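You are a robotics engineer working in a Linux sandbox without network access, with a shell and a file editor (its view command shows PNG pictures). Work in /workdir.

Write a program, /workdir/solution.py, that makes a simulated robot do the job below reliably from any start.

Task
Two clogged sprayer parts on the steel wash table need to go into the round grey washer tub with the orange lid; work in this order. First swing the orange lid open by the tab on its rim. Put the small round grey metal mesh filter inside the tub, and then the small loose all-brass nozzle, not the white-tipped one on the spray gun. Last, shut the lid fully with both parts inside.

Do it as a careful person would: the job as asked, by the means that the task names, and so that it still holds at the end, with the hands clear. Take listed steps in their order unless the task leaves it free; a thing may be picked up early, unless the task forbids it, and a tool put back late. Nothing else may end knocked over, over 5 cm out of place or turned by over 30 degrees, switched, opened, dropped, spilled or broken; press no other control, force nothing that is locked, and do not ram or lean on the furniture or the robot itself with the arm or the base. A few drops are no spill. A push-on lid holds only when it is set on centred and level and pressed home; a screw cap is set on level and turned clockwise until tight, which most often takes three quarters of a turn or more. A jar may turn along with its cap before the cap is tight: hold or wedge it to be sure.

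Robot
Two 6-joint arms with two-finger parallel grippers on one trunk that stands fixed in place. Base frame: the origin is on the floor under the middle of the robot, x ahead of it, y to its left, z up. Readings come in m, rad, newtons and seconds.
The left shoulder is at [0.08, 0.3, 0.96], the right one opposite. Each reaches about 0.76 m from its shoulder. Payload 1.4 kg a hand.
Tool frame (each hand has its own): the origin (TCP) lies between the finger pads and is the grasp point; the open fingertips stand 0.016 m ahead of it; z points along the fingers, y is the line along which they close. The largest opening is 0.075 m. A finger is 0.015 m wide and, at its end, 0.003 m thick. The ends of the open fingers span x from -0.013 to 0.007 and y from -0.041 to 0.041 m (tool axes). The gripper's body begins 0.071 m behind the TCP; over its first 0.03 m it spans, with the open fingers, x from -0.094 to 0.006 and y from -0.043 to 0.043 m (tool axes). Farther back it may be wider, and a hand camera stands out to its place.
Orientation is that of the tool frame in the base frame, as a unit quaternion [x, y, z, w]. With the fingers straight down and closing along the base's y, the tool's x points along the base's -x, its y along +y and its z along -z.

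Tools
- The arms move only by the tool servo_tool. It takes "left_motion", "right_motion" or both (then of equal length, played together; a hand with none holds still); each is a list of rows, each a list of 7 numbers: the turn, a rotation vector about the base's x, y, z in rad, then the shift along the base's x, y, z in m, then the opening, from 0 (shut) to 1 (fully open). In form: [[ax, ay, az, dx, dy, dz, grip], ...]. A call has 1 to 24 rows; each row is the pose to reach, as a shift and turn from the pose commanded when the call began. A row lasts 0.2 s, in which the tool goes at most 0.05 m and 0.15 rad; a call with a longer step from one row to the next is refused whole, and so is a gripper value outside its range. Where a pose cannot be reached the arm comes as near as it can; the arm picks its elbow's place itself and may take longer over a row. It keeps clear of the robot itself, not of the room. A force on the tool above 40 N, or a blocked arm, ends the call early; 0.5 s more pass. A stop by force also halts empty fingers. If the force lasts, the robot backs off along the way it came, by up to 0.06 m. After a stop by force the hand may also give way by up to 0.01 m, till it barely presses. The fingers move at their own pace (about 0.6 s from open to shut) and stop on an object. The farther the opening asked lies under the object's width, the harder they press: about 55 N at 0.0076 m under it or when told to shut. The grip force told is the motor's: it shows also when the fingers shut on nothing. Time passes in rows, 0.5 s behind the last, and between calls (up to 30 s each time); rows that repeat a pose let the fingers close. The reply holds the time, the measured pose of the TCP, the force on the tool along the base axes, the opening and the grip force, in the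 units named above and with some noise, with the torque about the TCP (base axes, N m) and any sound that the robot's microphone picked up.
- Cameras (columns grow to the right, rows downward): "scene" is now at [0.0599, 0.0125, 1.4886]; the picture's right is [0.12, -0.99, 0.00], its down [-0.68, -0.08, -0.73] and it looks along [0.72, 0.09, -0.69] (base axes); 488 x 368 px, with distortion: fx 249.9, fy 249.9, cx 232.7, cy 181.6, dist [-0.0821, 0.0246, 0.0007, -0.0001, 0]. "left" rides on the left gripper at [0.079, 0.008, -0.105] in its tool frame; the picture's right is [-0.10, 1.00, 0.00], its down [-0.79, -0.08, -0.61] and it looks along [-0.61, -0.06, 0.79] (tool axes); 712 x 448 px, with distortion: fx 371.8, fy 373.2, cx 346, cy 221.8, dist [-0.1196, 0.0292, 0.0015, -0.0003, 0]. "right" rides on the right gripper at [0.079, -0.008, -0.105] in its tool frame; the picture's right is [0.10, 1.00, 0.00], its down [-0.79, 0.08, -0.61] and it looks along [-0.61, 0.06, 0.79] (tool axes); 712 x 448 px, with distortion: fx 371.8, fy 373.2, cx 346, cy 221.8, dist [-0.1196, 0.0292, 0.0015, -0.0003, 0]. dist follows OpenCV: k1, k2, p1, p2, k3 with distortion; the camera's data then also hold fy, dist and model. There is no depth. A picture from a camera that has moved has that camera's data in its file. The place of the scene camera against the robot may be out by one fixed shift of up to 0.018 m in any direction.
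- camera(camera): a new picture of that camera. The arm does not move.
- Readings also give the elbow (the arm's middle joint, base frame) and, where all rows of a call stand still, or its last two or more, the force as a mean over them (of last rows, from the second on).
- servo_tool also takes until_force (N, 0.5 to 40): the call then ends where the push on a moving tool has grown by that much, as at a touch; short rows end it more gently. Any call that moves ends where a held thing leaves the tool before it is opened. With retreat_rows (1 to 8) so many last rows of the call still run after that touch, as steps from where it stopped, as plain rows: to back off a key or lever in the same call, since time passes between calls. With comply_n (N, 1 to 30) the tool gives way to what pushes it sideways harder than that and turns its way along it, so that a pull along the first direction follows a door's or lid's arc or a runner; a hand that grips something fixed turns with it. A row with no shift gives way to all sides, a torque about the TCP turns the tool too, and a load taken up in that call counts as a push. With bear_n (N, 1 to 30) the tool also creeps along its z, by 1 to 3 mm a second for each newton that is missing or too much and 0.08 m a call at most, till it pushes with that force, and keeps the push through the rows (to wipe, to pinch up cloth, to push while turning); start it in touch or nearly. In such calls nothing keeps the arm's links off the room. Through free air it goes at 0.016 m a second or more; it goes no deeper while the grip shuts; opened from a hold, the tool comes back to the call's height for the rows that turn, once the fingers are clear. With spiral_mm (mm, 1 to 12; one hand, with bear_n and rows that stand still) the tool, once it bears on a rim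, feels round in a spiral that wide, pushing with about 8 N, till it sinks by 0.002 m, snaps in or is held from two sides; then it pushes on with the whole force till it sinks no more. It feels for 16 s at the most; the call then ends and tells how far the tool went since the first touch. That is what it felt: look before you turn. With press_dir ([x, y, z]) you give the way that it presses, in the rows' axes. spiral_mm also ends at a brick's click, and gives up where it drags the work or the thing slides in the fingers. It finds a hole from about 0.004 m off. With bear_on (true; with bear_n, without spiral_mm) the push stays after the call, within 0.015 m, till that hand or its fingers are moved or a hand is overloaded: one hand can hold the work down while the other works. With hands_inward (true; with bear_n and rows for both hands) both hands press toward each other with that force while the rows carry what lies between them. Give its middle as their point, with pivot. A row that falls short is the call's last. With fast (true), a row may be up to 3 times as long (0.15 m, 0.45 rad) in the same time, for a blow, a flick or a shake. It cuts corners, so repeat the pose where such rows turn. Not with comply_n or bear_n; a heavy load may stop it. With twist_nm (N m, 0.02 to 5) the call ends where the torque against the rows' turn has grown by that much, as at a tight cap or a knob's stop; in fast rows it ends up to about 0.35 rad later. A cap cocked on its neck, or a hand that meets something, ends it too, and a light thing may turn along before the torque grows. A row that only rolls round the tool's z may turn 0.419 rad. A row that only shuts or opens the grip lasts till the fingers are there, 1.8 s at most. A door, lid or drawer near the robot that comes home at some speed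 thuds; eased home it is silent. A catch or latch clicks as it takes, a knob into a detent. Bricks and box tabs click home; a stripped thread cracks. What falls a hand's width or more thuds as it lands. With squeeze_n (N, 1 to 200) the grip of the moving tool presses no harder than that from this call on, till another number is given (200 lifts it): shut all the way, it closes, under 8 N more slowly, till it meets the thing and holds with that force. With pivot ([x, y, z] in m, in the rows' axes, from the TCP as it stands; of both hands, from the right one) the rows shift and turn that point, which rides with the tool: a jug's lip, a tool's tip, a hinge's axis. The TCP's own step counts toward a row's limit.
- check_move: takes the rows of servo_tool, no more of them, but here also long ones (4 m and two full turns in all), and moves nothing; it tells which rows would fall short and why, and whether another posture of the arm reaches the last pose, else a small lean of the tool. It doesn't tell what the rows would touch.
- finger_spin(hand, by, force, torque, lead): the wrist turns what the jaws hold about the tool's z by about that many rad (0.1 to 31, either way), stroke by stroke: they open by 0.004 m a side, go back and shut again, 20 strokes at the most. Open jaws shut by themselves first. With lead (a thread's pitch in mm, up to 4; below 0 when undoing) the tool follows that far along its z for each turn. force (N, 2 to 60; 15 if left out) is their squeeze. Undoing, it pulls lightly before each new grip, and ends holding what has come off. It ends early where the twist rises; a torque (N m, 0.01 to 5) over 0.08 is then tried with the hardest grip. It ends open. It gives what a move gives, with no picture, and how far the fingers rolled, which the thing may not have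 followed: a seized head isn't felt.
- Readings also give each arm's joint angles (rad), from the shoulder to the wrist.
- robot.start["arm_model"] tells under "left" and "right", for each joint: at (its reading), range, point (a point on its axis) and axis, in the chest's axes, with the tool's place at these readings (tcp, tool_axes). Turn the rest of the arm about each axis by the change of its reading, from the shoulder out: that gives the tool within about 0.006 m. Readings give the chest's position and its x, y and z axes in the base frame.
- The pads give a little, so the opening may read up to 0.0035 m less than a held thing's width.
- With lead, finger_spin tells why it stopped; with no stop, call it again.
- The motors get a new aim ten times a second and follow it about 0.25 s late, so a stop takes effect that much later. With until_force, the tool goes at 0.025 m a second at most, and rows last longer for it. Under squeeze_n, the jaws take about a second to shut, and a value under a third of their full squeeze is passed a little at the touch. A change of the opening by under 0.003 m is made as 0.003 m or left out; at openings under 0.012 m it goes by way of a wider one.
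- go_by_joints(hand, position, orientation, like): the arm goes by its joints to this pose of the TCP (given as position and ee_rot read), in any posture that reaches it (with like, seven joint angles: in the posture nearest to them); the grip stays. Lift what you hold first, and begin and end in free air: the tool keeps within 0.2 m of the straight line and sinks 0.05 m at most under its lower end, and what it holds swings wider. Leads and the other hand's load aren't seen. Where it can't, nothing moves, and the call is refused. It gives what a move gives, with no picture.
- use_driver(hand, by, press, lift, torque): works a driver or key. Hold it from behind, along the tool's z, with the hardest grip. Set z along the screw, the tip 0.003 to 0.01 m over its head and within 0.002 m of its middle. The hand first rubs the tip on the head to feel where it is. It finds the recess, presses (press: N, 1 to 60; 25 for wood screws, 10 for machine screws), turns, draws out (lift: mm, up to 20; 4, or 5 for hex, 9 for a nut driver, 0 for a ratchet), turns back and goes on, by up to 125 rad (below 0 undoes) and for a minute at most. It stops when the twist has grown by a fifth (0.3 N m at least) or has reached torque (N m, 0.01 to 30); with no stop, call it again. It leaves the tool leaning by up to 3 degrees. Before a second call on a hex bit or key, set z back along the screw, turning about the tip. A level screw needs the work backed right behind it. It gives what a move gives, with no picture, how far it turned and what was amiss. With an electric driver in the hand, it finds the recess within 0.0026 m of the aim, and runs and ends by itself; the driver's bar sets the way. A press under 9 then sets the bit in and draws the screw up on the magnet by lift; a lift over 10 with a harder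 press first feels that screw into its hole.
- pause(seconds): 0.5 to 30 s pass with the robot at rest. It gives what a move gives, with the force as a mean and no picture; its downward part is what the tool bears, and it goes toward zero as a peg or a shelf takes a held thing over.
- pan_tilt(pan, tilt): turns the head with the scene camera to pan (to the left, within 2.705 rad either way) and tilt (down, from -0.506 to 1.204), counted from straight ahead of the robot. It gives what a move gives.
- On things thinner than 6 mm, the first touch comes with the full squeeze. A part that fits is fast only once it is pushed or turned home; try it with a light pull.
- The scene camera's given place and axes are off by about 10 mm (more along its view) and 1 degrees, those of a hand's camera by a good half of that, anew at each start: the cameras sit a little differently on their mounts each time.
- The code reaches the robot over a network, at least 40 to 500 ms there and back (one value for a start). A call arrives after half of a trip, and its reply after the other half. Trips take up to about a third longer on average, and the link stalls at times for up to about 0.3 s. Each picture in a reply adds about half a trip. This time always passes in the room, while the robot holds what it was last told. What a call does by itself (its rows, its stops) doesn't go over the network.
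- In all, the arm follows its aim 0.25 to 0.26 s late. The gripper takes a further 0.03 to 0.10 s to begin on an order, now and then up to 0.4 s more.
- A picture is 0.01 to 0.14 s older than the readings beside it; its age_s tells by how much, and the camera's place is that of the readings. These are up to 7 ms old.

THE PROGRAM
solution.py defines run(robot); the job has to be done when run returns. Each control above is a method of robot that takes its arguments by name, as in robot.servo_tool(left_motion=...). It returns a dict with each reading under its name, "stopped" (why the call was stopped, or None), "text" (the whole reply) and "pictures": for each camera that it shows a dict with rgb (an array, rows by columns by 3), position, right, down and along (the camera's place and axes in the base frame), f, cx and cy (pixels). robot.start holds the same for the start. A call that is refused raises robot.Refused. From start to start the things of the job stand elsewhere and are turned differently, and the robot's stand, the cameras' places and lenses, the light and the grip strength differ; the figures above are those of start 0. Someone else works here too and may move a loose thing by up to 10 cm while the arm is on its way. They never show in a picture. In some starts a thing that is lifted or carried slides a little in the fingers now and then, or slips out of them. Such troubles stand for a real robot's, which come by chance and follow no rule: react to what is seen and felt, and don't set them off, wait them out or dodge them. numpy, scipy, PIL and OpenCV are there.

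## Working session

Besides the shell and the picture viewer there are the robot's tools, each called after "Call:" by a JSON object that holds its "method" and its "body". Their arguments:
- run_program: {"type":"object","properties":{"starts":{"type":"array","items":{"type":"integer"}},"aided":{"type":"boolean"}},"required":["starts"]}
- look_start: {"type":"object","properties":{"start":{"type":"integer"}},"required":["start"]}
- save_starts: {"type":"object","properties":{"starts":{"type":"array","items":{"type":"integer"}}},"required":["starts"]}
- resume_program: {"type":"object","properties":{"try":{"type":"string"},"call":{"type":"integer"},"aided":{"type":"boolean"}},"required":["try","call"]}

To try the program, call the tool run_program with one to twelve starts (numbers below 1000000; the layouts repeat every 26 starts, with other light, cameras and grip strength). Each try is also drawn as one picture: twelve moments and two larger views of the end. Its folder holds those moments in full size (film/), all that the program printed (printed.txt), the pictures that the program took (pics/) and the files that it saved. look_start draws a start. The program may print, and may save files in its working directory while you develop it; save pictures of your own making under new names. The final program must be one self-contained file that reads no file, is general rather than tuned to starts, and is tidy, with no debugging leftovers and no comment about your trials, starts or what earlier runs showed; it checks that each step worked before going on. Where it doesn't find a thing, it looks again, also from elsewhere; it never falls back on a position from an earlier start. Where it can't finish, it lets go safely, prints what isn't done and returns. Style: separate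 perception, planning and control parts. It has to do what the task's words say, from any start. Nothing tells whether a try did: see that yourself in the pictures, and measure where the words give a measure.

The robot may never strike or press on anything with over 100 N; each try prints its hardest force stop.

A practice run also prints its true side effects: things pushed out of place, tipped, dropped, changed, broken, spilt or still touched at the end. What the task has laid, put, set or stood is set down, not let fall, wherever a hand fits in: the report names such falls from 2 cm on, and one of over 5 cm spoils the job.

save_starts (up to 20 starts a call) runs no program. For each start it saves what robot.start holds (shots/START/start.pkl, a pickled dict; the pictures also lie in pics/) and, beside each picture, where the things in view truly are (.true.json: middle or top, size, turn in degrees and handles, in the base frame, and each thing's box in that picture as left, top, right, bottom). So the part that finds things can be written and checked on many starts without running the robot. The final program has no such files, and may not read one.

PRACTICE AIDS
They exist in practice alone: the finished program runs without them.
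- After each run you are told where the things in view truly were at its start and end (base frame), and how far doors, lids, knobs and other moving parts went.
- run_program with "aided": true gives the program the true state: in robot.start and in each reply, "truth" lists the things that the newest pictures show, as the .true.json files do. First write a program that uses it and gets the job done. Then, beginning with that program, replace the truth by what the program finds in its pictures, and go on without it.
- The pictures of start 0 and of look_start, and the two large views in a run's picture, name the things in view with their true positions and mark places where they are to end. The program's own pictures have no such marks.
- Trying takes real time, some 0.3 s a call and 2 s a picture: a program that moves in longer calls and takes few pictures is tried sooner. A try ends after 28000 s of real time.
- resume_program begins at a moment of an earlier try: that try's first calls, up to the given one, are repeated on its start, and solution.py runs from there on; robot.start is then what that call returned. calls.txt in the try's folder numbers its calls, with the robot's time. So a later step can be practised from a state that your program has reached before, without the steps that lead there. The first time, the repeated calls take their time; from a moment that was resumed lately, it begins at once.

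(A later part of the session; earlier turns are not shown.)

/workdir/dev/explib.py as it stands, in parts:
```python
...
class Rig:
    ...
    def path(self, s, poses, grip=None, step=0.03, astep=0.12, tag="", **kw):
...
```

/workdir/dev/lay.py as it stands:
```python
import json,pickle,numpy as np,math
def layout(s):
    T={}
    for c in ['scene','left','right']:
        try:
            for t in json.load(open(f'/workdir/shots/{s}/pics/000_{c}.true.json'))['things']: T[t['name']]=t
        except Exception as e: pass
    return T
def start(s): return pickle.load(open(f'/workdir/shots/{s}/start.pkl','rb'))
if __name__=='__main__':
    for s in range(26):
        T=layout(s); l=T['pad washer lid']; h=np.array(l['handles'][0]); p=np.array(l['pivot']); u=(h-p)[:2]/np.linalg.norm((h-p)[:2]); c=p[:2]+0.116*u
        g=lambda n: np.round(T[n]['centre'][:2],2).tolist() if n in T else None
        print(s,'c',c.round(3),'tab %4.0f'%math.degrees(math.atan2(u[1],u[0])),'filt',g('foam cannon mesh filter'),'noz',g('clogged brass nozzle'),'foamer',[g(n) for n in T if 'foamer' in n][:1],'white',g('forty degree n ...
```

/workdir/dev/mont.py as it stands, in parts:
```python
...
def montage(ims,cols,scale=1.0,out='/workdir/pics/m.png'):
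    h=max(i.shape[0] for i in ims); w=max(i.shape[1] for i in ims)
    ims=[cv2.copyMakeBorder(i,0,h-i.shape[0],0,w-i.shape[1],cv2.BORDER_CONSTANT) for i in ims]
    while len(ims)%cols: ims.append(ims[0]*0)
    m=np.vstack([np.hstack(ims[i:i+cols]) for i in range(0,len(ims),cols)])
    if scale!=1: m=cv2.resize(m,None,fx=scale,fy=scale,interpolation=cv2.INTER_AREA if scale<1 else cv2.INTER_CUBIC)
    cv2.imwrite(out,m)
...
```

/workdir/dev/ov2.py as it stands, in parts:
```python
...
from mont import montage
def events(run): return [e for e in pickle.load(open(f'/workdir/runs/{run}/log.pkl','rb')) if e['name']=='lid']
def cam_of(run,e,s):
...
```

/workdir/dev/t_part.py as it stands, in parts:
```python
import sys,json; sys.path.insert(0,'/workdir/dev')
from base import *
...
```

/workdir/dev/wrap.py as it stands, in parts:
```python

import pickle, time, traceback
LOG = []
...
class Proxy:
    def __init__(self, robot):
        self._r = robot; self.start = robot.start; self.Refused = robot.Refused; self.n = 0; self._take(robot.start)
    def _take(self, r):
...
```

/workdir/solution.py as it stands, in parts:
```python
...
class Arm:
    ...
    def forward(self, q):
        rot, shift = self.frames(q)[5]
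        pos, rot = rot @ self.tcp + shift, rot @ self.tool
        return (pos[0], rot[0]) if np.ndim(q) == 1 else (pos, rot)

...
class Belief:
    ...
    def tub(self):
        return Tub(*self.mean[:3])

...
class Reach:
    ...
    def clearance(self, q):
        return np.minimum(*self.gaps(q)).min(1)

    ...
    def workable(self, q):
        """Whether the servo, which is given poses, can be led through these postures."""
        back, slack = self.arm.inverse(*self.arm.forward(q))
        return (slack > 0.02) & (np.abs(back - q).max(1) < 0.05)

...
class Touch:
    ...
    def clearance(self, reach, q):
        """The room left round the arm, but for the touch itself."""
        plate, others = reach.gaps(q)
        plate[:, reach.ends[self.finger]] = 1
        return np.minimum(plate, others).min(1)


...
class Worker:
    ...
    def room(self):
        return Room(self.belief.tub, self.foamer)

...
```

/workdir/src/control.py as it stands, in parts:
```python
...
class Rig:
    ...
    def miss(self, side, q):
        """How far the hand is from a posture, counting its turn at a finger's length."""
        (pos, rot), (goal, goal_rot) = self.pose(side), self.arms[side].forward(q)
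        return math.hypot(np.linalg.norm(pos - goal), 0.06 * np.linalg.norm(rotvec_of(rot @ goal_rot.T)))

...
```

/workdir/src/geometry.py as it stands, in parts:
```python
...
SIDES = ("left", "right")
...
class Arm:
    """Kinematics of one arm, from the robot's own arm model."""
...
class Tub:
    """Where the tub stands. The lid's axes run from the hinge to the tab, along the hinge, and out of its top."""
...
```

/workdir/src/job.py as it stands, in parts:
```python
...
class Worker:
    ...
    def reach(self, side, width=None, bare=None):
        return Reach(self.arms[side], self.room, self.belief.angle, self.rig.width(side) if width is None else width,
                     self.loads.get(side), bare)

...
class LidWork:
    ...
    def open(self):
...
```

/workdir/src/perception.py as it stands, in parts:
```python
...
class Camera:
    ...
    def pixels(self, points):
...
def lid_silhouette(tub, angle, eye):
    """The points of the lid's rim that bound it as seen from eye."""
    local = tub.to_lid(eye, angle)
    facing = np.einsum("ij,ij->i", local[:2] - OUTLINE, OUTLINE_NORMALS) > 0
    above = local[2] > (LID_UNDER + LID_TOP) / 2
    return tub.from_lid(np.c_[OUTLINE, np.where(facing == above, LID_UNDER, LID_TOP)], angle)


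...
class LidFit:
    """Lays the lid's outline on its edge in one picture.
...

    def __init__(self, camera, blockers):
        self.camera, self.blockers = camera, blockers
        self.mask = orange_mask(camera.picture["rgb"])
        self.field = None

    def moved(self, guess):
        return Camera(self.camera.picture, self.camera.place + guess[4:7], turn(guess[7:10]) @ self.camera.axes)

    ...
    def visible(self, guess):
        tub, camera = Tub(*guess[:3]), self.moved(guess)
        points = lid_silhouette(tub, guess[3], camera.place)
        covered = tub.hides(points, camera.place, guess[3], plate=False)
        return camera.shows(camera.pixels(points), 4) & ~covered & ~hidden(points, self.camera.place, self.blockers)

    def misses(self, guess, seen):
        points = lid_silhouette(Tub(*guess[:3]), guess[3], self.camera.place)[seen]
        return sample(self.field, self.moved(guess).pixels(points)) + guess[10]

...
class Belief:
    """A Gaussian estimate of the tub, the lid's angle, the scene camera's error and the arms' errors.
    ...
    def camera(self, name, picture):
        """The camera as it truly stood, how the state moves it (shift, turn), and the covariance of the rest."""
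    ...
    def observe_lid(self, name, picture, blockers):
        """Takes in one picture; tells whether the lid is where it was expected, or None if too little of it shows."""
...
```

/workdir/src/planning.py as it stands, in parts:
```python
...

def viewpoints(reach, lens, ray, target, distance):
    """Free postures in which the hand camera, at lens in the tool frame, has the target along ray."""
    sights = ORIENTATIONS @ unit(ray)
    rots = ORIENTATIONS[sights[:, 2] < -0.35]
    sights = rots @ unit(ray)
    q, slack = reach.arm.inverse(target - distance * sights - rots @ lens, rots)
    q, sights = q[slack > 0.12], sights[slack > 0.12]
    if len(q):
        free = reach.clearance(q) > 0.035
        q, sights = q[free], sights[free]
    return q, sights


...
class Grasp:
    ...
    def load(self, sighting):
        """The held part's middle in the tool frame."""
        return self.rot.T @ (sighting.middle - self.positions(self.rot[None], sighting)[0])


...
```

Call:
{"method": "run_program", "body": {"starts": [3,6], "aided": true}}

```text
start 3: the program ran to its end; ended at 330 s after 217 calls; force stops 0; side effects: none; picture: runs/013_start3/film.png
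truly, at the start (base frame, m): pad washer lid middle [0.56, -0.012, 0.917], turned to -0.0 degrees (shut 0.0, open 95.0); foam cannon mesh filter middle [0.437, -0.261, 0.808], turned -35.0 degrees; pad washer middle [0.561, -0.019, 0.855], turned -170.0 degrees; clogged brass nozzle middle [0.463, 0.166, 0.817], turned -62.0 degrees; air blow gun middle [0.6, 0.352, 0.812], turned 61.0 degrees; wash sponge middle [0.5, -0.43, 0.817]; air blow gun trigger middle [0.562, 0.345, 0.812], turned to -0.0 degrees (shut 0.0, open 18.0); forty degree nozzle middle [0.64, -0.235, 0.816], turned 90.0 degrees; pad washer crank middle [0.525, -0.023, 0.945], turned to -0.0 degrees (shut 0.0, open 360.0); spray gun trigger middle [0.584, -0.568, 0.816], turned to -0.0 degrees (shut 0.0, open 18.0); spray gun middle [0.577, -0.445, 0.816], turned 86.0 degrees
truly, at the end (base frame, m): pad washer lid middle [0.553, -0.012, 0.917], turned to -0.0 degrees (shut 0.0, open 95.0); foam cannon mesh filter middle [0.546, 0.005, 0.82], turned -63.0 degrees; pad washer middle [0.554, -0.019, 0.855], turned -167.0 degrees; clogged brass nozzle middle [0.531, -0.037, 0.823], turned 50.0 degrees; wash sponge middle [0.5, -0.43, 0.817]; air blow gun middle [0.6, 0.352, 0.812], turned 61.0 degrees; air blow gun trigger middle [0.562, 0.345, 0.812], turned to -0.0 degrees (shut 0.0, open 18.0); spray gun trigger middle [0.584, -0.568, 0.816], turned to -0.0 degrees (shut 0.0, open 18.0); spray gun middle [0.577, -0.445, 0.816], turned 86.0 degrees; forty degree nozzle middle [0.64, -0.235, 0.816], turned 90.0 degrees; pad washer crank middle [0.518, -0.025, 0.945], turned to 0.4 degrees (shut 0.0, open 360.0)
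truly, parts that move: pad washer lid turns from 0 (shut) to 95 (open) degrees: -0 at the start, -0 to 89.1 on the way, -0 at the end; air blow gun trigger turns from 0 (shut) to 18 (open) degrees: -0 at the start, -0 to -0 on the way, -0 at the end; pad washer crank turns from 0 (shut) to 360 (open) degrees: -0 at the start, -0 to 1.1 on the way, 0.4 at the end; spray gun trigger turns from 0 (shut) to 18 (open) degrees: -0 at the start, -0 to -0 on the way, -0 at the end; foamer vent button slides from 0 (shut) to 3 (open) mm: -0 at the start, -0 to -0 on the way, -0 at the end; foamer pump slides from 0 (shut) to 55 (open) mm: -0 at the start, -0 to -0 on the way, -0 at the end; foamer thumb trigger slides from 0 (shut) to 3 (open) mm: -0 at the start, -0 to -0 on the way, -0 at the end; sprung scrubbing wheel slides from 0 (shut) to 24 (open) mm: -0 at the start, -0 to 5.5 on the way, 5.5 at the end
setback: there is no free way for the right arm
setback: the brass nozzle is not where it was
Done: both parts are in the tub and the lid is shut.

start 6: the program ran to its end; ended at 276 s after 157 calls; force stops 0; side effects: none; picture: runs/013_start6/film.png
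truly, at the start (base frame, m): pad washer lid middle [0.518, 0.018, 0.917], turned to -0.0 degrees (shut 0.0, open 95.0); foam cannon mesh filter middle [0.399, -0.181, 0.808], turned 76.0 degrees; pad washer middle [0.525, 0.022, 0.855], turned -61.0 degrees; clogged brass nozzle middle [0.429, 0.293, 0.817], turned -171.0 degrees; wash sponge middle [0.45, -0.38, 0.817]; air blow gun middle [0.55, 0.402, 0.812], turned 61.0 degrees; air blow gun trigger middle [0.512, 0.395, 0.812], turned to -0.0 degrees (shut 0.0, open 18.0); forty degree nozzle middle [0.59, -0.185, 0.816], turned 90.0 degrees; spray gun trigger middle [0.534, -0.518, 0.816], turned to -0.0 degrees (shut 0.0, open 18.0); spray gun middle [0.527, -0.395, 0.816], turned 86.0 degrees; pad washer crank middle [0.541, -0.011, 0.945], turned to -0.0 degrees (shut 0.0, open 360.0); microfiber towel middle [0.825, 0.34, 0.803], its own corners [[0.911, 0.253, 0.801], [0.912, 0.26, 0.803], [0.907, 0.259, 0.804], [0.903, 0.257, 0.806]], 27% lying open
truly, at the end (base frame, m): pad washer lid middle [0.522, 0.021, 0.917], turned to 0.0 degrees (shut 0.0, open 95.0); pad washer middle [0.529, 0.025, 0.855], turned -61.0 degrees; wash sponge middle [0.45, -0.38, 0.817]; air blow gun middle [0.55, 0.402, 0.812], turned 61.0 degrees; air blow gun trigger middle [0.512, 0.395, 0.812], turned to -0.0 degrees (shut 0.0, open 18.0); spray gun trigger middle [0.534, -0.518, 0.816], turned to -0.0 degrees (shut 0.0, open 18.0); spray gun middle [0.527, -0.395, 0.816], turned 86.0 degrees; forty degree nozzle middle [0.59, -0.185, 0.816], turned 90.0 degrees; pad washer crank middle [0.546, -0.008, 0.945], turned to 1.5 degrees (shut 0.0, open 360.0)
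truly, parts that move: pad washer lid turns from 0 (shut) to 95 (open) degrees: -0 at the start, -0 to 87.6 on the way, 0 at the end; air blow gun trigger turns from 0 (shut) to 18 (open) degrees: -0 at the start, -0 to -0 on the way, -0 at the end; spray gun trigger turns from 0 (shut) to 18 (open) degrees: -0 at the start, -0 to -0 on the way, -0 at the end; pad washer crank turns from 0 (shut) to 360 (open) degrees: -0 at the start, -0 to 1.5 on the way, 1.5 at the end; foamer vent button slides from 0 (shut) to 3 (open) mm: -0 at the start, -0 to -0 on the way, -0 at the end; foamer pump slides from 0 (shut) to 55 (open) mm: -0 at the start, -0 to -0 on the way, -0 at the end; foamer thumb trigger slides from 0 (shut) to 3 (open) mm: -0 at the start, -0 to -0 on the way, -0 at the end; sprung scrubbing wheel slides from 0 (shut) to 24 (open) mm: -0 at the start, -0 to 16.9 on the way, 16.9 at the end
setback: there is no free way for the left arm
setback: there is no free way for the left arm
Done: both parts are in the tub and the lid is shut.
```

```bash
cd /workdir; cat runs/013_start3/notes.txt
```

```text
  6    lid scene True [118 118   1  74] angle 0.0+-0.1 true [ 0.561 -0.017 99.751 -0.   ] err [-0.1  2.9  0.4]
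  6 see_furniture foamer [ 0.866 -0.045] edge 0.420 err [-4.   4.5] (0s)
  8    lid left True [87 98  4 43] angle 0.0+-0.1 true [ 0.561 -0.017 99.751 -0.   ] err [11.4 -0.8  0.3]
 11    lid left True [78 84  6 15] angle -0.0+-0.1 true [ 0.561 -0.017 99.751 -0.   ] err [10.2 -2.4 -0.6]
 14    lid right True [68 69  2 37] angle -0.0+-0.1 true [ 0.561 -0.017 99.751 -0.   ] err [ 8.9  0.1 -0.7]
 16    lid right True [ 93 102   2  12] angle -0.0+-0.1 true [ 0.561 -0.017 99.751 -0.   ] err [ 7.4 -1.1 -0.8]
 16 see_furniture foamer [ 0.875 -0.054] edge 0.426 err [ 5.4 -3.5] (0s)
 20    lid left True [60 69  5 15] angle 0.0+-0.1 true [ 0.561 -0.017 99.751 -0.   ] err [ 9.1 -2.3 -0.5]
 24    lid left True [47 65  6  9] angle 0.0+-0.1 true [ 0.561 -0.017 99.751 -0.   ] err [10.1 -3.8 -0.2]
 29    lid scene True [105 105   0   8] angle -0.1+-1.0 true [  0.56   -0.017 100.415  -0.   ] err [10.3 -3.8 -0.1]
 30    lid left True [62 70  3 12] angle 0.4+-0.2 true [  0.56   -0.017 100.415  -0.   ] err [10.  -4.8 -0.3]
 30 flick left cost 0.1 height 0.060 (0s)
 34    lid scene True [105 105   1   8] angle -0.4+-1.0 true [  0.556  -0.018 102.102  -0.   ] err [12.7 -3.9 -1.1]
 35    lid left True [62 78  3 12] angle 0.5+-0.2 true [  0.556  -0.018 102.102  -0.   ] err [11.6 -4.2 -1.4]
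 35 flick left cost 0.1 height 0.075 (0s)
 42    lid scene True [111 111   1   8] angle -0.2+-1.0 true [  0.553  -0.017 103.347  -0.   ] err [12.4 -3.8 -1.3]
 43    lid left True [61 69 11 12] angle -0.8+-0.2 true [  0.553  -0.017 103.347  -0.   ] err [13.4 -4.3 -1.3]
 43 flick left cost 0.1 height 0.090 (0s)
 50    lid scene True [102 102   1   8] angle 9.9+-0.9 true [  0.553  -0.017 103.347  10.201] err [11.4 -4.1 -1.3]
 51    lid left False [42 76  4 11] angle 9.9+-0.9 true [  0.553  -0.017 103.347  10.201] err [11.4 -4.1 -1.3]
 51 flick left cost 0.1 height 0.110 (0s)
 51 plan_stroke left1 cost 3.4 10>89 (3s)
 55    lid left False [36 65  6 13] angle 9.9+-0.9 true [  0.553  -0.017 103.347  10.101] err [11.4 -4.1 -1.3]
 56    lid scene True [117 117   0   4] angle 9.9+-0.7 true [  0.553  -0.017 103.347  10.101] err [11.2 -4.1 -1.2]
 60    lid left False [29 62  4 14] angle 9.9+-0.7 true [  0.553  -0.017 103.347  10.101] err [11.2 -4.1 -1.2]
 61    lid scene True [89 89  0  3] angle 10.0+-0.6 true [  0.553  -0.017 103.347  10.101] err [11.1 -4.1 -1.2]
 76    lid left True [39 51  8 42] angle 89.0+-0.9 true [  0.553  -0.017 103.347  89.107] err [13.   0.2 -2.6]
 78    lid scene True [113 115   2   6] angle 89.3+-0.6 true [  0.553  -0.017 103.347  89.107] err [10.9 -1.3 -1.3]
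 79 look m scene 0.49 [ 0.788 -0.035  0.808] | 0.46 [ 0.8   -0.138  0.808] | 0.46 [ 0.643 -0.535  0.808] next 0.46 size/floor [985.7 984.6] (1s)
 86 look m right 0.37L [ 0.653 -0.533  0.81 ] next 0.33 size/floor [302.9 272.4] err [ 215.5 -271.7    2. ] tilt 0 (4s)
 92 look m left 0.24 [ 0.627 -0.054  0.814] next 0.23 size/floor [369.4 351.5] err [190.2 207.    6.2] tilt 0 (1s)
 96 look m right 0.58 [ 0.44  -0.263  0.81 ] next 0.26 size/floor [261.4 271.6] err [ 3.1 -1.6  1.9] tilt 0 (3s)
 96 plan_transfer right cost 0.1 up [-0.41  0.   -0.91] y [-0.75  0.66  0.  ] clutter 330 (3s)
 99 look m right 0.62 [ 0.44  -0.268  0.811] size/floor [191.3 198.6] err [ 3.2 -6.8  3.2] tilt 0 (0s)
104 look m right 0.67 [ 0.439 -0.269  0.81 ] size/floor [159.6 163.2] err [ 1.8 -7.9  1.8] tilt 0 (0s)
107 set_grip right 0.000 -> 0.0303 tip z 0.8040 (0s)
108 SETBACK there is no free way for the right arm
110    lid scene True [113 115   0   5] angle 89.5+-0.6 true [  0.553  -0.017 103.347  89.107] err [10.3 -1.1 -0.9]
113    lid right None [] angle 89.5+-0.6 true [  0.553  -0.017 103.347  89.107] err [10.3 -1.1 -0.9]
114    lid scene True [57 59  0  4] angle 89.5+-0.6 true [  0.553  -0.017 103.347  89.107] err [10.2 -1.2 -0.9]
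122 set_grip right 0.043 -> 0.0433 tip z 0.8323 (0s)
125 look m right 0.36L [0.558 0.004 0.829] next 0.32 size/floor [234.  255.2] err [12.4 -1.   9. ] tilt 0 (2s)
130 look m scene 0.50 [ 0.788 -0.036  0.808] | 0.49 [ 0.95  -0.058  0.808] | 0.43 [ 0.643 -0.535  0.808] next 0.49 size/floor [986.5 984.7] err [241.7 -40.8 -12. ] tilt 0 (2s)
137 look m right 0.40L [ 0.605 -0.541  0.812] next 0.37 size/floor [277.5 262.1] (3s)
143 look m left 0.69 [0.553 0.001 0.82 ] next 0.21 size/floor [275.8 302.1] err [ 6.9 -4.1  0.4] tilt 0 (0s)
145 look b scene 0.77 [0.48  0.163 0.817] | 0.46 [ 0.649 -0.259  0.817] | 0.18 [0.533 0.423 0.817] next 0.46 size/floor [796.  794.8] err [17.1 -3.1 -0. ] tilt 0 (1s)
148 look b left 0.68 [0.475 0.166 0.817] next 0.00 size/floor [265.  266.9] err [11.6 -0.2  0.2] tilt 0 (1s)
148 plan_transfer left cost 0.0 up [-0.14  0.   -0.99] y [0.06 1.   0.  ] clutter 596 (2s)
151 look b left 0.66 [0.476 0.163 0.819] size/floor [212.3 218.1] err [13.  -2.7  1.6] tilt 0 (0s)
156 look b left -0.65 [0.449 0.178 0.824] size/floor [147.3 159.3] err [  2.7 -57.9   6.6] tilt 0 (0s)
156 SETBACK the brass nozzle is not where it was
159    lid scene True [113 115   0   5] angle 89.4+-0.6 true [  0.553  -0.017 103.347  89.107] err [10.  -1.2 -0.7]
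162 look b left 0.68 [0.458 0.235 0.818] next 0.00 size/floor [260.8 267.8] err [11.7 -0.7  0.9] tilt 0 (0s)
162 plan_transfer left cost 1.1 up [ 0.  0. -1.] y [-0.01  1.    0.  ] clutter 637 (2s)
165 look b left 0.70 [0.458 0.235 0.819] size/floor [210.8 217.7] err [12.4 -1.   1.8] tilt 0 (0s)
170 look b left 0.64 [0.457 0.235 0.82 ] size/floor [166.8 173.8] err [11.1 -1.3  3.2] tilt 0 (0s)
174 set_grip left 0.000 -> 0.0148 tip z 0.8190 (0s)
177    lid left None [] angle 89.4+-0.6 true [  0.553  -0.017 103.347  89.107] err [10.  -1.2 -0.7]
178    lid scene True [113 115   0   4] angle 89.4+-0.5 true [  0.553  -0.017 103.347  89.107] err [ 9.9 -1.4 -0.7]
186 settle miss 10.8 (0s)
187 set_grip left 0.028 -> 0.0279 tip z 0.8308 (0s)
190 look b left 0.59L [ 0.546 -0.041  0.825] size/floor [217.5 238.2] err [16.  -5.5  1.6] tilt 90 (2s)
190 plan_stroke right-1 cost 2.4 89>3 (6s)
194    lid right True [32 52  3 14] angle 89.3+-0.4 true [  0.553  -0.017 103.347  89.107] err [ 8.5 -3.1 -0.6]
198    lid right True [47 60  1 11] angle 89.0+-0.3 true [  0.553  -0.017 103.347  89.107] err [ 9.1 -3.2 -0.5]
213    ! ['heard: click']
215    lid right None [17 17  0 37] angle 2.5+-6.9 true [  0.553  -0.017 103.347  -0.   ] err [ 9.1 -3.2 -0.5]
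217    lid scene True [118 118   0   8] angle 0.4+-1.0 true [  0.553  -0.017 103.347  -0.   ] err [10.5 -4.6 -0.2]
```

```bash
cd /workdir; cat runs/013_start6/notes.txt
```

```text
  6    lid scene True [114 114   3  89] angle 0.0+-0.1 true [   0.523    0.021 -150.622   -0.   ] err [ 2.8 -0.4  0.3]
  6 see_furniture foamer [0.819 0.005] edge 0.372 err [-0.9  4.9] (0s)
  8    lid left True [69 70  3 47] angle 0.0+-0.1 true [   0.523    0.021 -150.622   -0.   ] err [4.6 5.4 0.3]
 10    lid left True [71 71  1 11] angle 0.0+-0.1 true [   0.523    0.021 -150.622   -0.   ] err [6.2 5.8 0.4]
 13    lid right True [73 85  1 32] angle 0.0+-0.1 true [   0.523    0.021 -150.622   -0.   ] err [5.1 1.7 0.1]
 15    lid right True [79 86  3 10] angle 0.0+-0.1 true [   0.523    0.021 -150.622   -0.   ] err [5.8 2.7 0.4]
 15 see_furniture foamer [0.823 0.008] edge 0.374 err [2.5 8.5] (0s)
 18    lid right True [51 62  4 22] angle -0.0+-0.1 true [   0.523    0.021 -150.622   -0.   ] err [6.8 3.  1.2]
 21    lid right True [51 67  1  9] angle -0.0+-0.1 true [   0.523    0.021 -150.622   -0.   ] err [7.5 3.3 1.3]
 26    lid scene True [92 92  0  9] angle 3.1+-1.0 true [   0.525    0.022 -150.622    2.5  ] err [5.8 3.5 1.2]
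 27    lid right True [48 69  1 12] angle 2.5+-0.2 true [   0.525    0.022 -150.622    2.5  ] err [6.9 3.3 1.4]
 27 flick right cost 0.3 height 0.060 (0s)
 31    lid scene True [93 93  0  9] angle 3.3+-0.9 true [   0.527    0.024 -150.622    2.5  ] err [6.  2.9 1.1]
 32    lid right True [54 68  2 11] angle 2.6+-0.2 true [   0.527    0.024 -150.622    2.5  ] err [7.  2.6 1.2]
 32 flick right cost 0.3 height 0.075 (0s)
 37    lid scene True [93 93  1  9] angle 9.3+-0.8 true [   0.527    0.024 -150.622    9.701] err [7.2 2.8 1.1]
 38    lid right False [37 83  2 11] angle 9.3+-0.8 true [   0.527    0.024 -150.622    9.701] err [7.2 2.8 1.1]
 38 flick right cost 0.3 height 0.090 (0s)
 38 plan_stroke right-1 cost 4.2 9>88 (6s)
 42    lid right False [41 83 11  9] angle 9.3+-0.8 true [   0.527    0.024 -150.622    9.601] err [7.2 2.8 1.1]
 43    lid scene True [106 106   0   4] angle 9.3+-0.7 true [   0.527    0.024 -150.622    9.601] err [7.1 2.8 1.1]
 46    lid right True [53 67  5 10] angle 8.9+-0.2 true [   0.527    0.024 -150.622    9.601] err [7.7 2.6 1.2]
 60    lid right True [29 34  4 29] angle 89.1+-0.9 true [   0.527    0.024 -150.622   87.606] err [11.1 -2.2  0.2]
 62    lid scene True [96 96  5  5] angle 88.3+-0.8 true [   0.527    0.024 -150.622   87.606] err [ 5.5 -0.6  1.9]
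 63 look m scene 0.58 [ 0.411 -0.179  0.808] | 0.42 [0.359 0.441 0.808] | 0.37 [0.475 0.577 0.808] next 0.42 size/floor [768.9 768.2] err [11.8  1.7 -0. ] tilt 0 (1s)
 66 look m right 0.84 [ 0.407 -0.18   0.81 ] next 0.25 size/floor [266.6 278.9] err [8.3 0.8 2.3] tilt 0 (1s)
 66 plan_transfer right cost 0.5 up [ 0.  0. -1.] y [-0.01  1.    0.  ] clutter 637 (4s)
 69 look m right 0.79 [ 0.406 -0.178  0.812] size/floor [206.  215.7] err [7.  2.5 3.7] tilt 0 (0s)
 74 look m right 0.83 [ 0.405 -0.178  0.811] size/floor [166.5 171.3] err [6.  3.  2.7] tilt 0 (0s)
 77 set_grip right 0.000 -> 0.0306 tip z 0.8049 (0s)
 80    lid right True [21 21  1 23] angle 88.1+-0.8 true [   0.527    0.024 -150.622   87.606] err [6.  0.2 1.8]
 88 settle miss 5.3 (0s)
 89 set_grip right 0.044 -> 0.0435 tip z 0.8268 (0s)
 92 look m right 0.68 [0.59  0.015 0.822] next 0.28 size/floor [241.4 264.8] err [6.  3.7 1.5] tilt 0 (1s)
 95 look b scene 0.73 [0.433 0.294 0.817] | 0.39 [0.458 0.478 0.817] | 0.34 [ 0.599 -0.197  0.817] next 0.39 size/floor [806.9 808. ] err [3.8 0.6 0. ] tilt 0 (2s)
 98 look b left 0.69 [0.434 0.301 0.818] next 0.04 size/floor [267.  272.3] err [5.2 7.5 0.7] tilt 0 (1s)
 98 plan_transfer left cost 0.2 up [-0.41  0.   -0.91] y [-0.7   0.71  0.  ] clutter 613 (2s)
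101 look b left 0.70 [0.435 0.298 0.818] size/floor [204.  208.5] err [6.5 5.1 1.4] tilt 0 (0s)
108 look b left 0.72 [0.435 0.3   0.818] size/floor [169.4 172.1] err [5.7 6.5 1.1] tilt 0 (0s)
112 set_grip left 0.000 -> 0.0149 tip z 0.8197 (0s)
113 SETBACK there is no free way for the left arm
115    lid scene True [96 96  0  5] angle 88.3+-0.8 true [   0.527    0.024 -150.622   87.606] err [ 5.6 -0.1  1.8]
115 SETBACK there is no free way for the left arm
116    lid scene True [96 96  0  5] angle 88.4+-0.8 true [   0.527    0.024 -150.622   87.606] err [ 5.4 -0.3  1.8]
118    lid left True [22 22  1 14] angle 88.3+-0.7 true [   0.527    0.024 -150.622   87.606] err [4.3 1.7 1.5]
125 set_grip left 0.028 -> 0.0278 tip z 0.8279 (0s)
128 look b left 0.71 [0.514 0.039 0.828] next -0.12 size/floor [238.2 253.5] err [ 4.4  1.2 -1.1] tilt 0 (0s)
128 plan_stroke left1 cost 7.8 88>3 (3s)
132    lid left True [33 46  7 17] angle 88.3+-0.6 true [   0.527    0.024 -150.622   87.606] err [8.  0.5 0.3]
136    lid left False [33 57  3 10] angle 88.3+-0.6 true [   0.527    0.024 -150.622   87.606] err [8.  0.5 0.3]
137    lid scene True [85 85  0  4] angle 88.4+-0.5 true [   0.527    0.024 -150.622   87.606] err [8.1 0.  0.5]
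153    ! ['heard: click']
155    lid left True [44 50  3 41] angle -2.1+-0.7 true [   0.527    0.024 -150.622    0.   ] err [ 4.4 -2.9  2.2]
157    lid scene True [114 114   4   5] angle -0.2+-0.8 true [   0.527    0.024 -150.622    0.   ] err [9.4 0.8 0.8]
```

View /workdir/runs/013_start3/film.png

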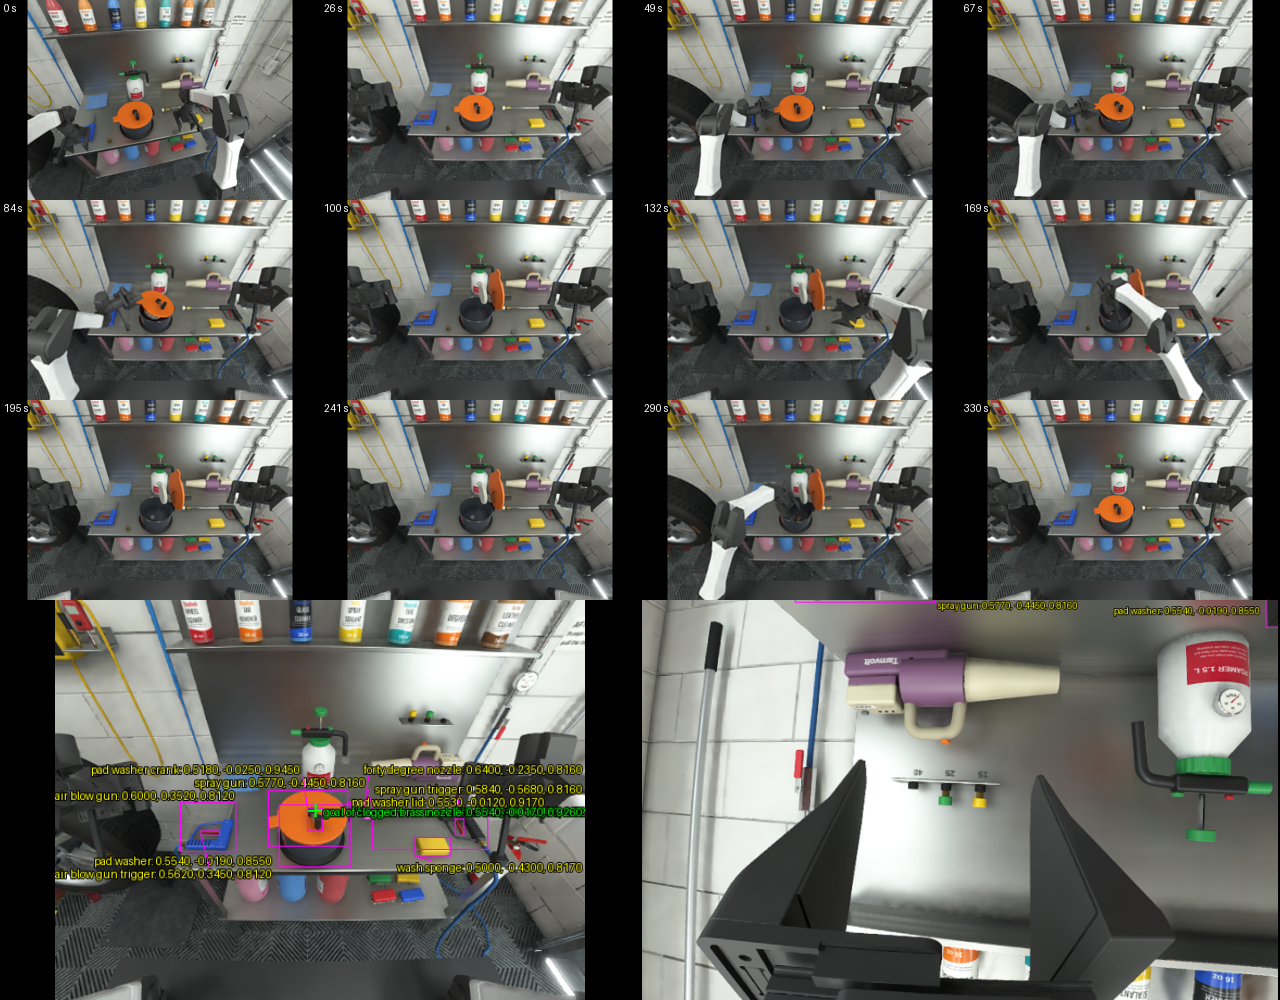

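```bash
cd /workdir; cat dev/base.py; cat dev/mont.py; ls runs/013_start3 runs/013_start3/pics | head -40; python3 - <<'E'
import pickle
L=pickle.load(open('/workdir/runs/013_start3/log.pkl','rb'))
print(len(L), L[0].keys(), L[0]['name'])
E
du -sh runs; df -h /workdir | tail -1
```

```text
import sys,pickle,time,os
os.environ['OMP_NUM_THREADS']='1'; os.environ['OPENBLAS_NUM_THREADS']='1'
exec(''.join(open(f'/workdir/src/{n}.py').read() for n in('geometry','perception','parts','planning')))
import lay
np.set_printoptions(suppress=True,linewidth=200)
def room_of(s):
    T=lay.layout(s); l=T['pad washer lid']; h=np.array(l['handles'][0]); p=np.array(l['pivot']); u=unit((h-p)[:2]); c=p[:2]+0.116*u
    return Room(Tub(*c,math.atan2(u[1],u[0])),np.array(T['forty degree nozzle']['centre'][:2])+[0.23,0.185])
def arms_of(s): st=lay.start(s); return {k:Arm(st,k) for k in SIDES}
def head(room): return round(math.degrees(math.atan2(room.tub.axes[1,0],room.tub.axes[0,0])))
import sys,cv2,numpy as np
def montage(ims,cols,scale=1.0,out='/workdir/pics/m.png'):
    h=max(i.shape[0] for i in ims); w=max(i.shape[1] for i in ims)
    ims=[cv2.copyMakeBorder(i,0,h-i.shape[0],0,w-i.shape[1],cv2.BORDER_CONSTANT) for i in ims]
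    while len(ims)%cols: ims.append(ims[0]*0)
    m=np.vstack([np.hstack(ims[i:i+cols]) for i in range(0,len(ims),cols)])
    if scale!=1: m=cv2.resize(m,None,fx=scale,fy=scale,interpolation=cv2.INTER_AREA if scale<1 else cv2.INTER_CUBIC)
    cv2.imwrite(out,m)
if __name__=='__main__':
    cols=int(sys.argv[1]); scale=float(sys.argv[2]); ims=[]
    for f in sys.argv[3:]:
        i=cv2.imread(f); cv2.putText(i,f.split('/')[-1][:-4],(5,20),0,0.6,(0,255,255),2); ims.append(i)
    montage(ims,cols,scale)
runs/013_start3:
calls.txt
film
film.png
log.pkl
notes.txt
pics
printed.txt
solution.py

runs/013_start3/pics:
000_left.json
000_left.png
000_right.json
000_right.png
000_scene.json
000_scene.png
002_left.json
002_left.png
005_right.json
005_right.png
007_scene.json
007_scene.png
009_left.json
009_left.png
013_left.json
013_left.png
017_right.json
017_right.png
020_right.json
020_right.png
025_left.json
025_left.png
029_left.json
029_left.png
035_scene.json
035_scene.png
036_left.json
036_left.png
040_scene.json
334 dict_keys(['n', 'name', 'kw', 'reply']) servo_tool
565M	runs
/dev/vda        252G  2.3G   79G   3% /
```

```bash
cd /workdir; sed -i 's/self.n = 0; self._take(robot.start)/self.n = 0; self._take(robot.start); LOG.append(dict(name="start", reply=robot.start))/' dev/wrap.py
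cat > dev/replay.py <<'E'
"""replay(run, upto, hook): runs a solution against a run's logged replies; returns namespace + worker at call upto."""
import os,sys,pickle
os.environ['OMP_NUM_THREADS']='1'; os.environ['OPENBLAS_NUM_THREADS']='1'
import numpy as np
np.set_printoptions(suppress=True,linewidth=200,precision=4)
class Stop(BaseException): pass
class Fake:
    class Refused(Exception): pass
    def __init__(s,run,upto):
        L=pickle.load(open(f'/workdir/runs/{run}/log.pkl','rb')); s.L=L
        st=[e for e in L if e['name']=='start']
        s.start=st[0]['reply'] if st else pickle.load(open('/workdir/shots/%s/start.pkl'%run.split('start')[1],'rb'))
        s.calls=[e for e in L if 'n' in e]; s.k=0; s.upto=upto
    def __getattr__(s,name):
        def call(**kw):
            if s.k>=min(s.upto,len(s.calls)): raise Stop()
            e=s.calls[s.k]; s.k+=1
            if e['name']!=name: print('diverged at',s.k,name,e['name']); raise Stop()
            return e['reply']
        return call
def load(run,current=False):
    ns={}
    if current: text=''.join(open(f'/workdir/src/{n}.py').read() for n in('geometry','perception','parts','planning','control','job'))
    else: text=open(f'/workdir/runs/{run}/solution.py').read().split('import pickle, time, traceback')[0]
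    exec(compile(text,'sol','exec'),ns); return ns
def replay(run,upto,ns):
    box={}
    W=ns['Worker']; old=W.__init__
    def init(self,robot): box['w']=self; old(self,robot)
    W.__init__=init
    f=Fake(run,upto)
    try: ns['run'](f)
    except Stop: pass
    W.__init__=old
    return box['w'],f
E
cat > /tmp/a.py <<'E'
import sys; sys.path.insert(0,'/workdir/dev')
from replay import *
run,n=sys.argv[1],int(sys.argv[2])
ns=load(run); R=ns['Reach']; old=R.route
def route(self,a,b,margin=0.03):
    p=old(self,a,b,margin)
    if p is None:
        print('fail',a,b,self.clearance(np.array([a,b])),self.workable(np.array([a,b])), self.arm.limits.T)
        rows=ns['densify']([a,b]); print(self.clearance(rows)); print(self.workable(rows)*1)
        print(self.arm.forward(a)[0],self.arm.forward(b)[0], self.room.tub.middle)
    return p
R.route=route
replay(run,n,ns)
E
python3 /tmp/a.py 013_start3 109 > /tmp/o1 & python3 /tmp/a.py 013_start6 116; wait; cat /tmp/o1
```

```text
fail [0.1004 0.2468 1.8942 0.7498 1.883  0.8265] [0.6858 0.8552 0.6999 1.3614 1.9315 1.1917] [0.0236 0.0219] [ True  True] [[-2.5831 -1.5359  0.0349 -1.5359  0.0349 -2.0595]
 [ 3.0194  2.0595  3.0543  1.5359  3.1067  2.0595]]
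[ 0.0236  0.0269  0.0302  0.0333  0.0364  0.0394  0.0424  0.0382  0.0331  0.0293  0.0268  0.0259  0.0261  0.0243  0.0239  0.014   0.005  -0.0013 -0.0009 -0.0063 -0.0113 -0.014  -0.014  -0.0125
 -0.0101 -0.0032  0.004   0.0114  0.0191  0.0235  0.0219]
[1 1 1 1 1 1 1 1 1 1 1 1 1 1 1 1 1 1 1 1 1 1 1 1 1 1 1 1 1 1 1]
[0.4144 0.2847 0.8923] [ 0.4612 -0.0019  0.9556] [0.5329 0.0243 0.    ]
fail [-0.2763 -0.18    1.7552  0.6958  1.5671 -0.0044] [0.6343 0.7863 0.8055 1.2964 1.732  1.0774] [0.0918 0.0245] [ True  True] [[-2.5831 -1.5359  0.0349 -1.5359  0.0349 -2.0595]
 [ 3.0194  2.0595  3.0543  1.5359  3.1067  2.0595]]
[ 0.0918  0.0953  0.0982  0.1006  0.1024  0.1036  0.1042  0.1042  0.1036  0.1017  0.0985  0.0948  0.0843  0.0727  0.0631  0.0562  0.0452  0.0328  0.024   0.0219  0.0278  0.0159  0.0043 -0.0042
 -0.0125 -0.004   0.0039  0.0165  0.0245]
[1 1 1 1 1 1 1 1 1 1 1 1 1 1 1 1 1 1 1 1 1 1 1 1 1 1 1 1 1]
[0.4192 0.4015 1.0903] [ 0.451  -0.002   0.9597] [0.5325 0.024  0.    ]
fail [-0.0173  0.286   1.8987  0.7013  1.2647 -0.8167] [0.6336 0.9639 0.5276 1.2445 1.6836 0.2614] [0.0121 0.0214] [ True  True] [[-2.5831 -1.5359  0.0349 -1.5359  0.0349 -2.0595]
 [ 3.0194  2.0595  3.0543  1.5359  3.1067  2.0595]]
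[ 0.0121  0.0152  0.0182  0.0212  0.0241  0.027   0.0177  0.0082 -0.0008 -0.0079 -0.014  -0.0148 -0.019  -0.019  -0.019  -0.019  -0.0238 -0.0336 -0.036  -0.0315 -0.0225 -0.014  -0.014  -0.014
 -0.0188 -0.0233 -0.0242 -0.0244 -0.0226 -0.0152 -0.014  -0.014  -0.0063  0.0029  0.0122  0.0214]
[1 1 1 1 1 1 1 1 1 1 1 1 1 1 1 1 1 1 1 1 1 1 1 1 1 1 1 1 1 1 1 1 1 1 1 1]
[ 0.4216 -0.2867  0.8792] [0.4932 0.0091 0.9521] [ 0.5642 -0.0184  0.    ]
```

```bash
cd /workdir; cat > /tmp/a.py <<'E'
import sys; sys.path.insert(0,'/workdir/dev')
from replay import *
run,n=sys.argv[1],int(sys.argv[2])
ns=load(run); W=ns['Worker']; old=W.view_of
def v(self,side,target,distance,**k):
    q=old(self,side,target,distance,**k); print(self.robot.k,side,target,q)
    if q is None:
        lens, axes, _ = self.belief.mounts[side]
        for d in (0.22,0.27,0.32,0.37): print(d,len(ns['viewpoints'](self.reach(side), lens, axes @ [0, -0.31, 1], target, d)[0]), self.loads)
    return q
W.view_of=v
replay(run,n,ns)
E
python3 /tmp/a.py 013_start3 144; sed -n 120,145p runs/013_start3/calls.txt | cut -c1-150
```

```text
6 left [ 0.5595 -0.004   0.914 ] [0.082  0.5233 1.1848 1.0695 0.7918 1.8057]
8 left [ 0.5711 -0.0076  0.914 ] [ 0.4983  0.3728  1.148   1.0404  1.4653 -1.7301]
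11 right [ 0.57   -0.0092  0.914 ] [0.2226 0.3694 1.2529 1.0066 1.1129 1.6904]
14 right [ 0.5687 -0.0067  0.914 ] [ 0.489   0.5497  0.7931  1.2814  1.5269 -0.077 ]
80 right [ 0.7884 -0.0354  0.81  ] None
0.22 0 {}
0.27 0 {}
0.32 0 {}
0.37 3 {}
81 left [ 0.7884 -0.0354  0.81  ] None
0.22 0 {}
0.27 0 {}
0.32 0 {}
0.37 16 {}
82 right [ 0.7996 -0.138   0.81  ] None
0.22 0 {}
0.27 0 {}
0.32 7 {}
0.37 17 {}
83 left [ 0.7996 -0.138   0.81  ] None
0.22 0 {}
0.27 0 {}
0.32 0 {}
0.37 0 {}
84 right [ 0.6428 -0.5347  0.81  ] [-0.173   0.8881  0.85    1.0131  1.9005 -1.6893]
87 left [0.597  0.0193 0.818 ] None
0.22 0 {}
0.27 0 {}
0.32 217 {}
0.37 243 {}
88 right [0.597  0.0193 0.818 ] None
0.22 0 {}
0.27 0 {}
0.32 0 {}
0.37 6 {}
89 left [0.5188 0.0026 0.818 ] [0.4484 0.2582 1.8831 0.4249 1.438  1.8929]
93 right [ 0.496 -0.17   0.81 ] [-0.1258  0.3459  1.7585  0.8568  1.0466  1.6583]
126 left [0.5461 0.001  0.818 ] None
0.22 0 {}
0.27 0 {}
0.32 258 {}
0.37 237 {}
127 right [0.5461 0.001  0.818 ] None
0.22 0 {}
0.27 0 {}
0.32 5 {}
0.37 36 {}
131 right [ 0.7877 -0.0358  0.81  ] None
0.22 0 {}
0.27 0 {}
0.32 0 {}
0.37 4 {}
132 left [ 0.7877 -0.0358  0.81  ] None
0.22 0 {}
0.27 0 {}
0.32 0 {}
0.37 17 {}
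133 right [ 0.9502 -0.0578  0.81  ] None
0.22 0 {}
0.27 0 {}
0.32 0 {}
0.37 0 {}
134 left [ 0.9502 -0.0578  0.81  ] None
0.22 0 {}
0.27 0 {}
0.32 0 {}
0.37 0 {}
135 right [ 0.643  -0.5348  0.81  ] [-0.1731  0.8898  0.847   1.0144  1.9005 -1.6894]
138 left [0.596  0.0197 0.818 ] None
0.22 0 {}
0.27 0 {}
0.32 218 {}
0.37 243 {}
139 right [0.596  0.0197 0.818 ] None
0.22 0 {}
0.27 0 {}
0.32 0 {}
0.37 6 {}
140 left [0.5179 0.0024 0.818 ] [0.4499 0.2556 1.8865 0.4239 1.4388 1.8943]
120 176.8 s servo_tool
121 177.7 s servo_tool
122 179.5 s servo_tool
123 182.1 s servo_tool
124 183.1 s servo_tool
125 183.2 s camera
126 185.6 s servo_tool
127 186.4 s servo_tool
128 192.9 s servo_tool
129 194.5 s servo_tool
130 194.6 s camera
131 197.0 s servo_tool
132 197.9 s servo_tool
133 198.7 s servo_tool
134 199.5 s servo_tool
135 200.3 s servo_tool
136 204.3 s servo_tool
137 204.5 s camera
138 208.0 s servo_tool
139 208.8 s servo_tool
140 209.6 s servo_tool
141 213.5 s servo_tool
142 216.7 s servo_tool
143 216.8 s camera
144 220.5 s servo_tool
145 220.6 s camera
```

```bash
cd /workdir; ls runs/013_start3/pics/*.png | xargs -n1 basename | tr '\n' ' '
```

```text
000_left.png 000_right.png 000_scene.png 002_left.png 005_right.png 007_scene.png 009_left.png 013_left.png 017_right.png 020_right.png 025_left.png 029_left.png 035_scene.png 036_left.png 040_scene.png 041_left.png 049_scene.png 050_left.png 058_scene.png 059_left.png 064_left.png 065_scene.png 069_left.png 070_scene.png 088_left.png 090_scene.png 091_scene.png 099_right.png 107_left.png 112_right.png 116_right.png 121_right.png 128_scene.png 132_right.png 133_scene.png 145_right.png 151_scene.png 158_right.png 165_left.png 168_scene.png 171_left.png 175_left.png 180_left.png 183_scene.png 186_left.png 189_left.png 195_left.png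 203_left.png 204_scene.png 216_left.png 221_right.png 225_right.png 244_right.png 246_scene.png 
```

```bash
cd /workdir/runs/013_start3/pics; python3 /workdir/dev/mont.py 3 0.7 121_right.png 145_right.png 195_left.png 216_left.png 059_left.png 064_left.png
```

```text
(no output)
```

View /workdir/pics/m.png

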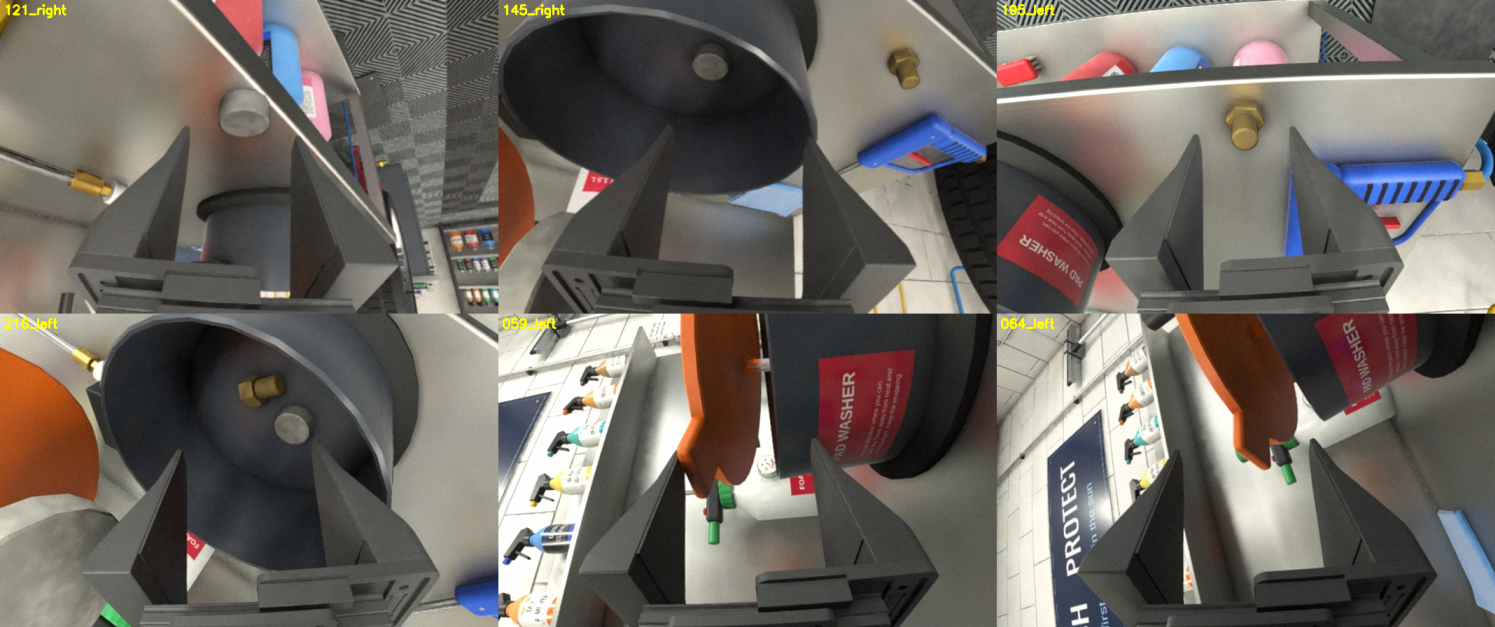

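```bash
cd /workdir; cat > dev/lidview.py <<'E'
"""overlay of failed (or chosen) lid fits: lidview run [idx...]"""
import sys; sys.path.insert(0,'/workdir/dev')
from base import *
from mont import montage
def entries(run):
    L=pickle.load(open(f'/workdir/runs/{run}/log.pkl','rb')); n=0; out=[]
    st=[e for e in L if e['name']=='start']; st=st[0]['reply'] if st else lay.start(int(run.split('start')[1]))
    for e in L:
        n=e.get('n',n)
        if e['name']=='lid': e['at']=n; e['start']=st; out.append(e)
    return out
def refit(e):
    b=Belief({k:Arm(e['start'],k) for k in SIDES}); b.mean,b.spread,b.mounts=e['before'][0].copy(),e['before'][1].copy(),e['before'][2]
    box={}; old=LidFit.solve
    def solve(self,*a):
        r=old(self,*a); box.setdefault('r',[]).append(r); box['f']=self; return r
    LidFit.solve=solve; b.quality=()
    ok=b.observe_lid(e['cam'],e['picture'],e['blockers']); LidFit.solve=old
    return b,ok,box
def draw(e):
    b,ok,box=refit(e); im=e['picture']['rgb'][...,::-1].copy()
    if 'f' in box:
        f=box['f']; g=max(box['r'],key=lambda r:np.sum(np.abs(r[2])<1.5))[0]
        cv2.drawContours(im,cv2.findContours((f.field<0).astype(np.uint8),cv2.RETR_LIST,cv2.CHAIN_APPROX_NONE)[0],-1,(255,255,0),1)
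        px=f.moved(g).pixels(lid_silhouette(Tub(*g[:3]),g[3],f.camera.place)); seen=f.visible(g); miss=np.full(len(px),9.); miss[seen]=f.misses(g,seen)
        for p,s,m in zip(px,seen,miss): cv2.circle(im,(int(round(p[0])),int(round(p[1]))),2,(255,0,255) if not s else (0,255,0) if abs(m)<1.5 else (0,0,255),-1)
    cv2.putText(im,'%d %s %s'%(e['at'],ok,np.round(b.quality).astype(int)),(5,20),0,0.6,(0,255,255),2); return im
if __name__=='__main__':
    ims=[]
    for a in sys.argv[1:]:
        run,*idx=a.split(':')
        ims+=[draw(e) for e in entries(run) if (str(e['at']) in idx if idx else e['ok'] is False)]
    montage(ims[:9],3,0.75)
E
python3 dev/lidview.py 013_start3 013_start6
```

```text
(no output)
```

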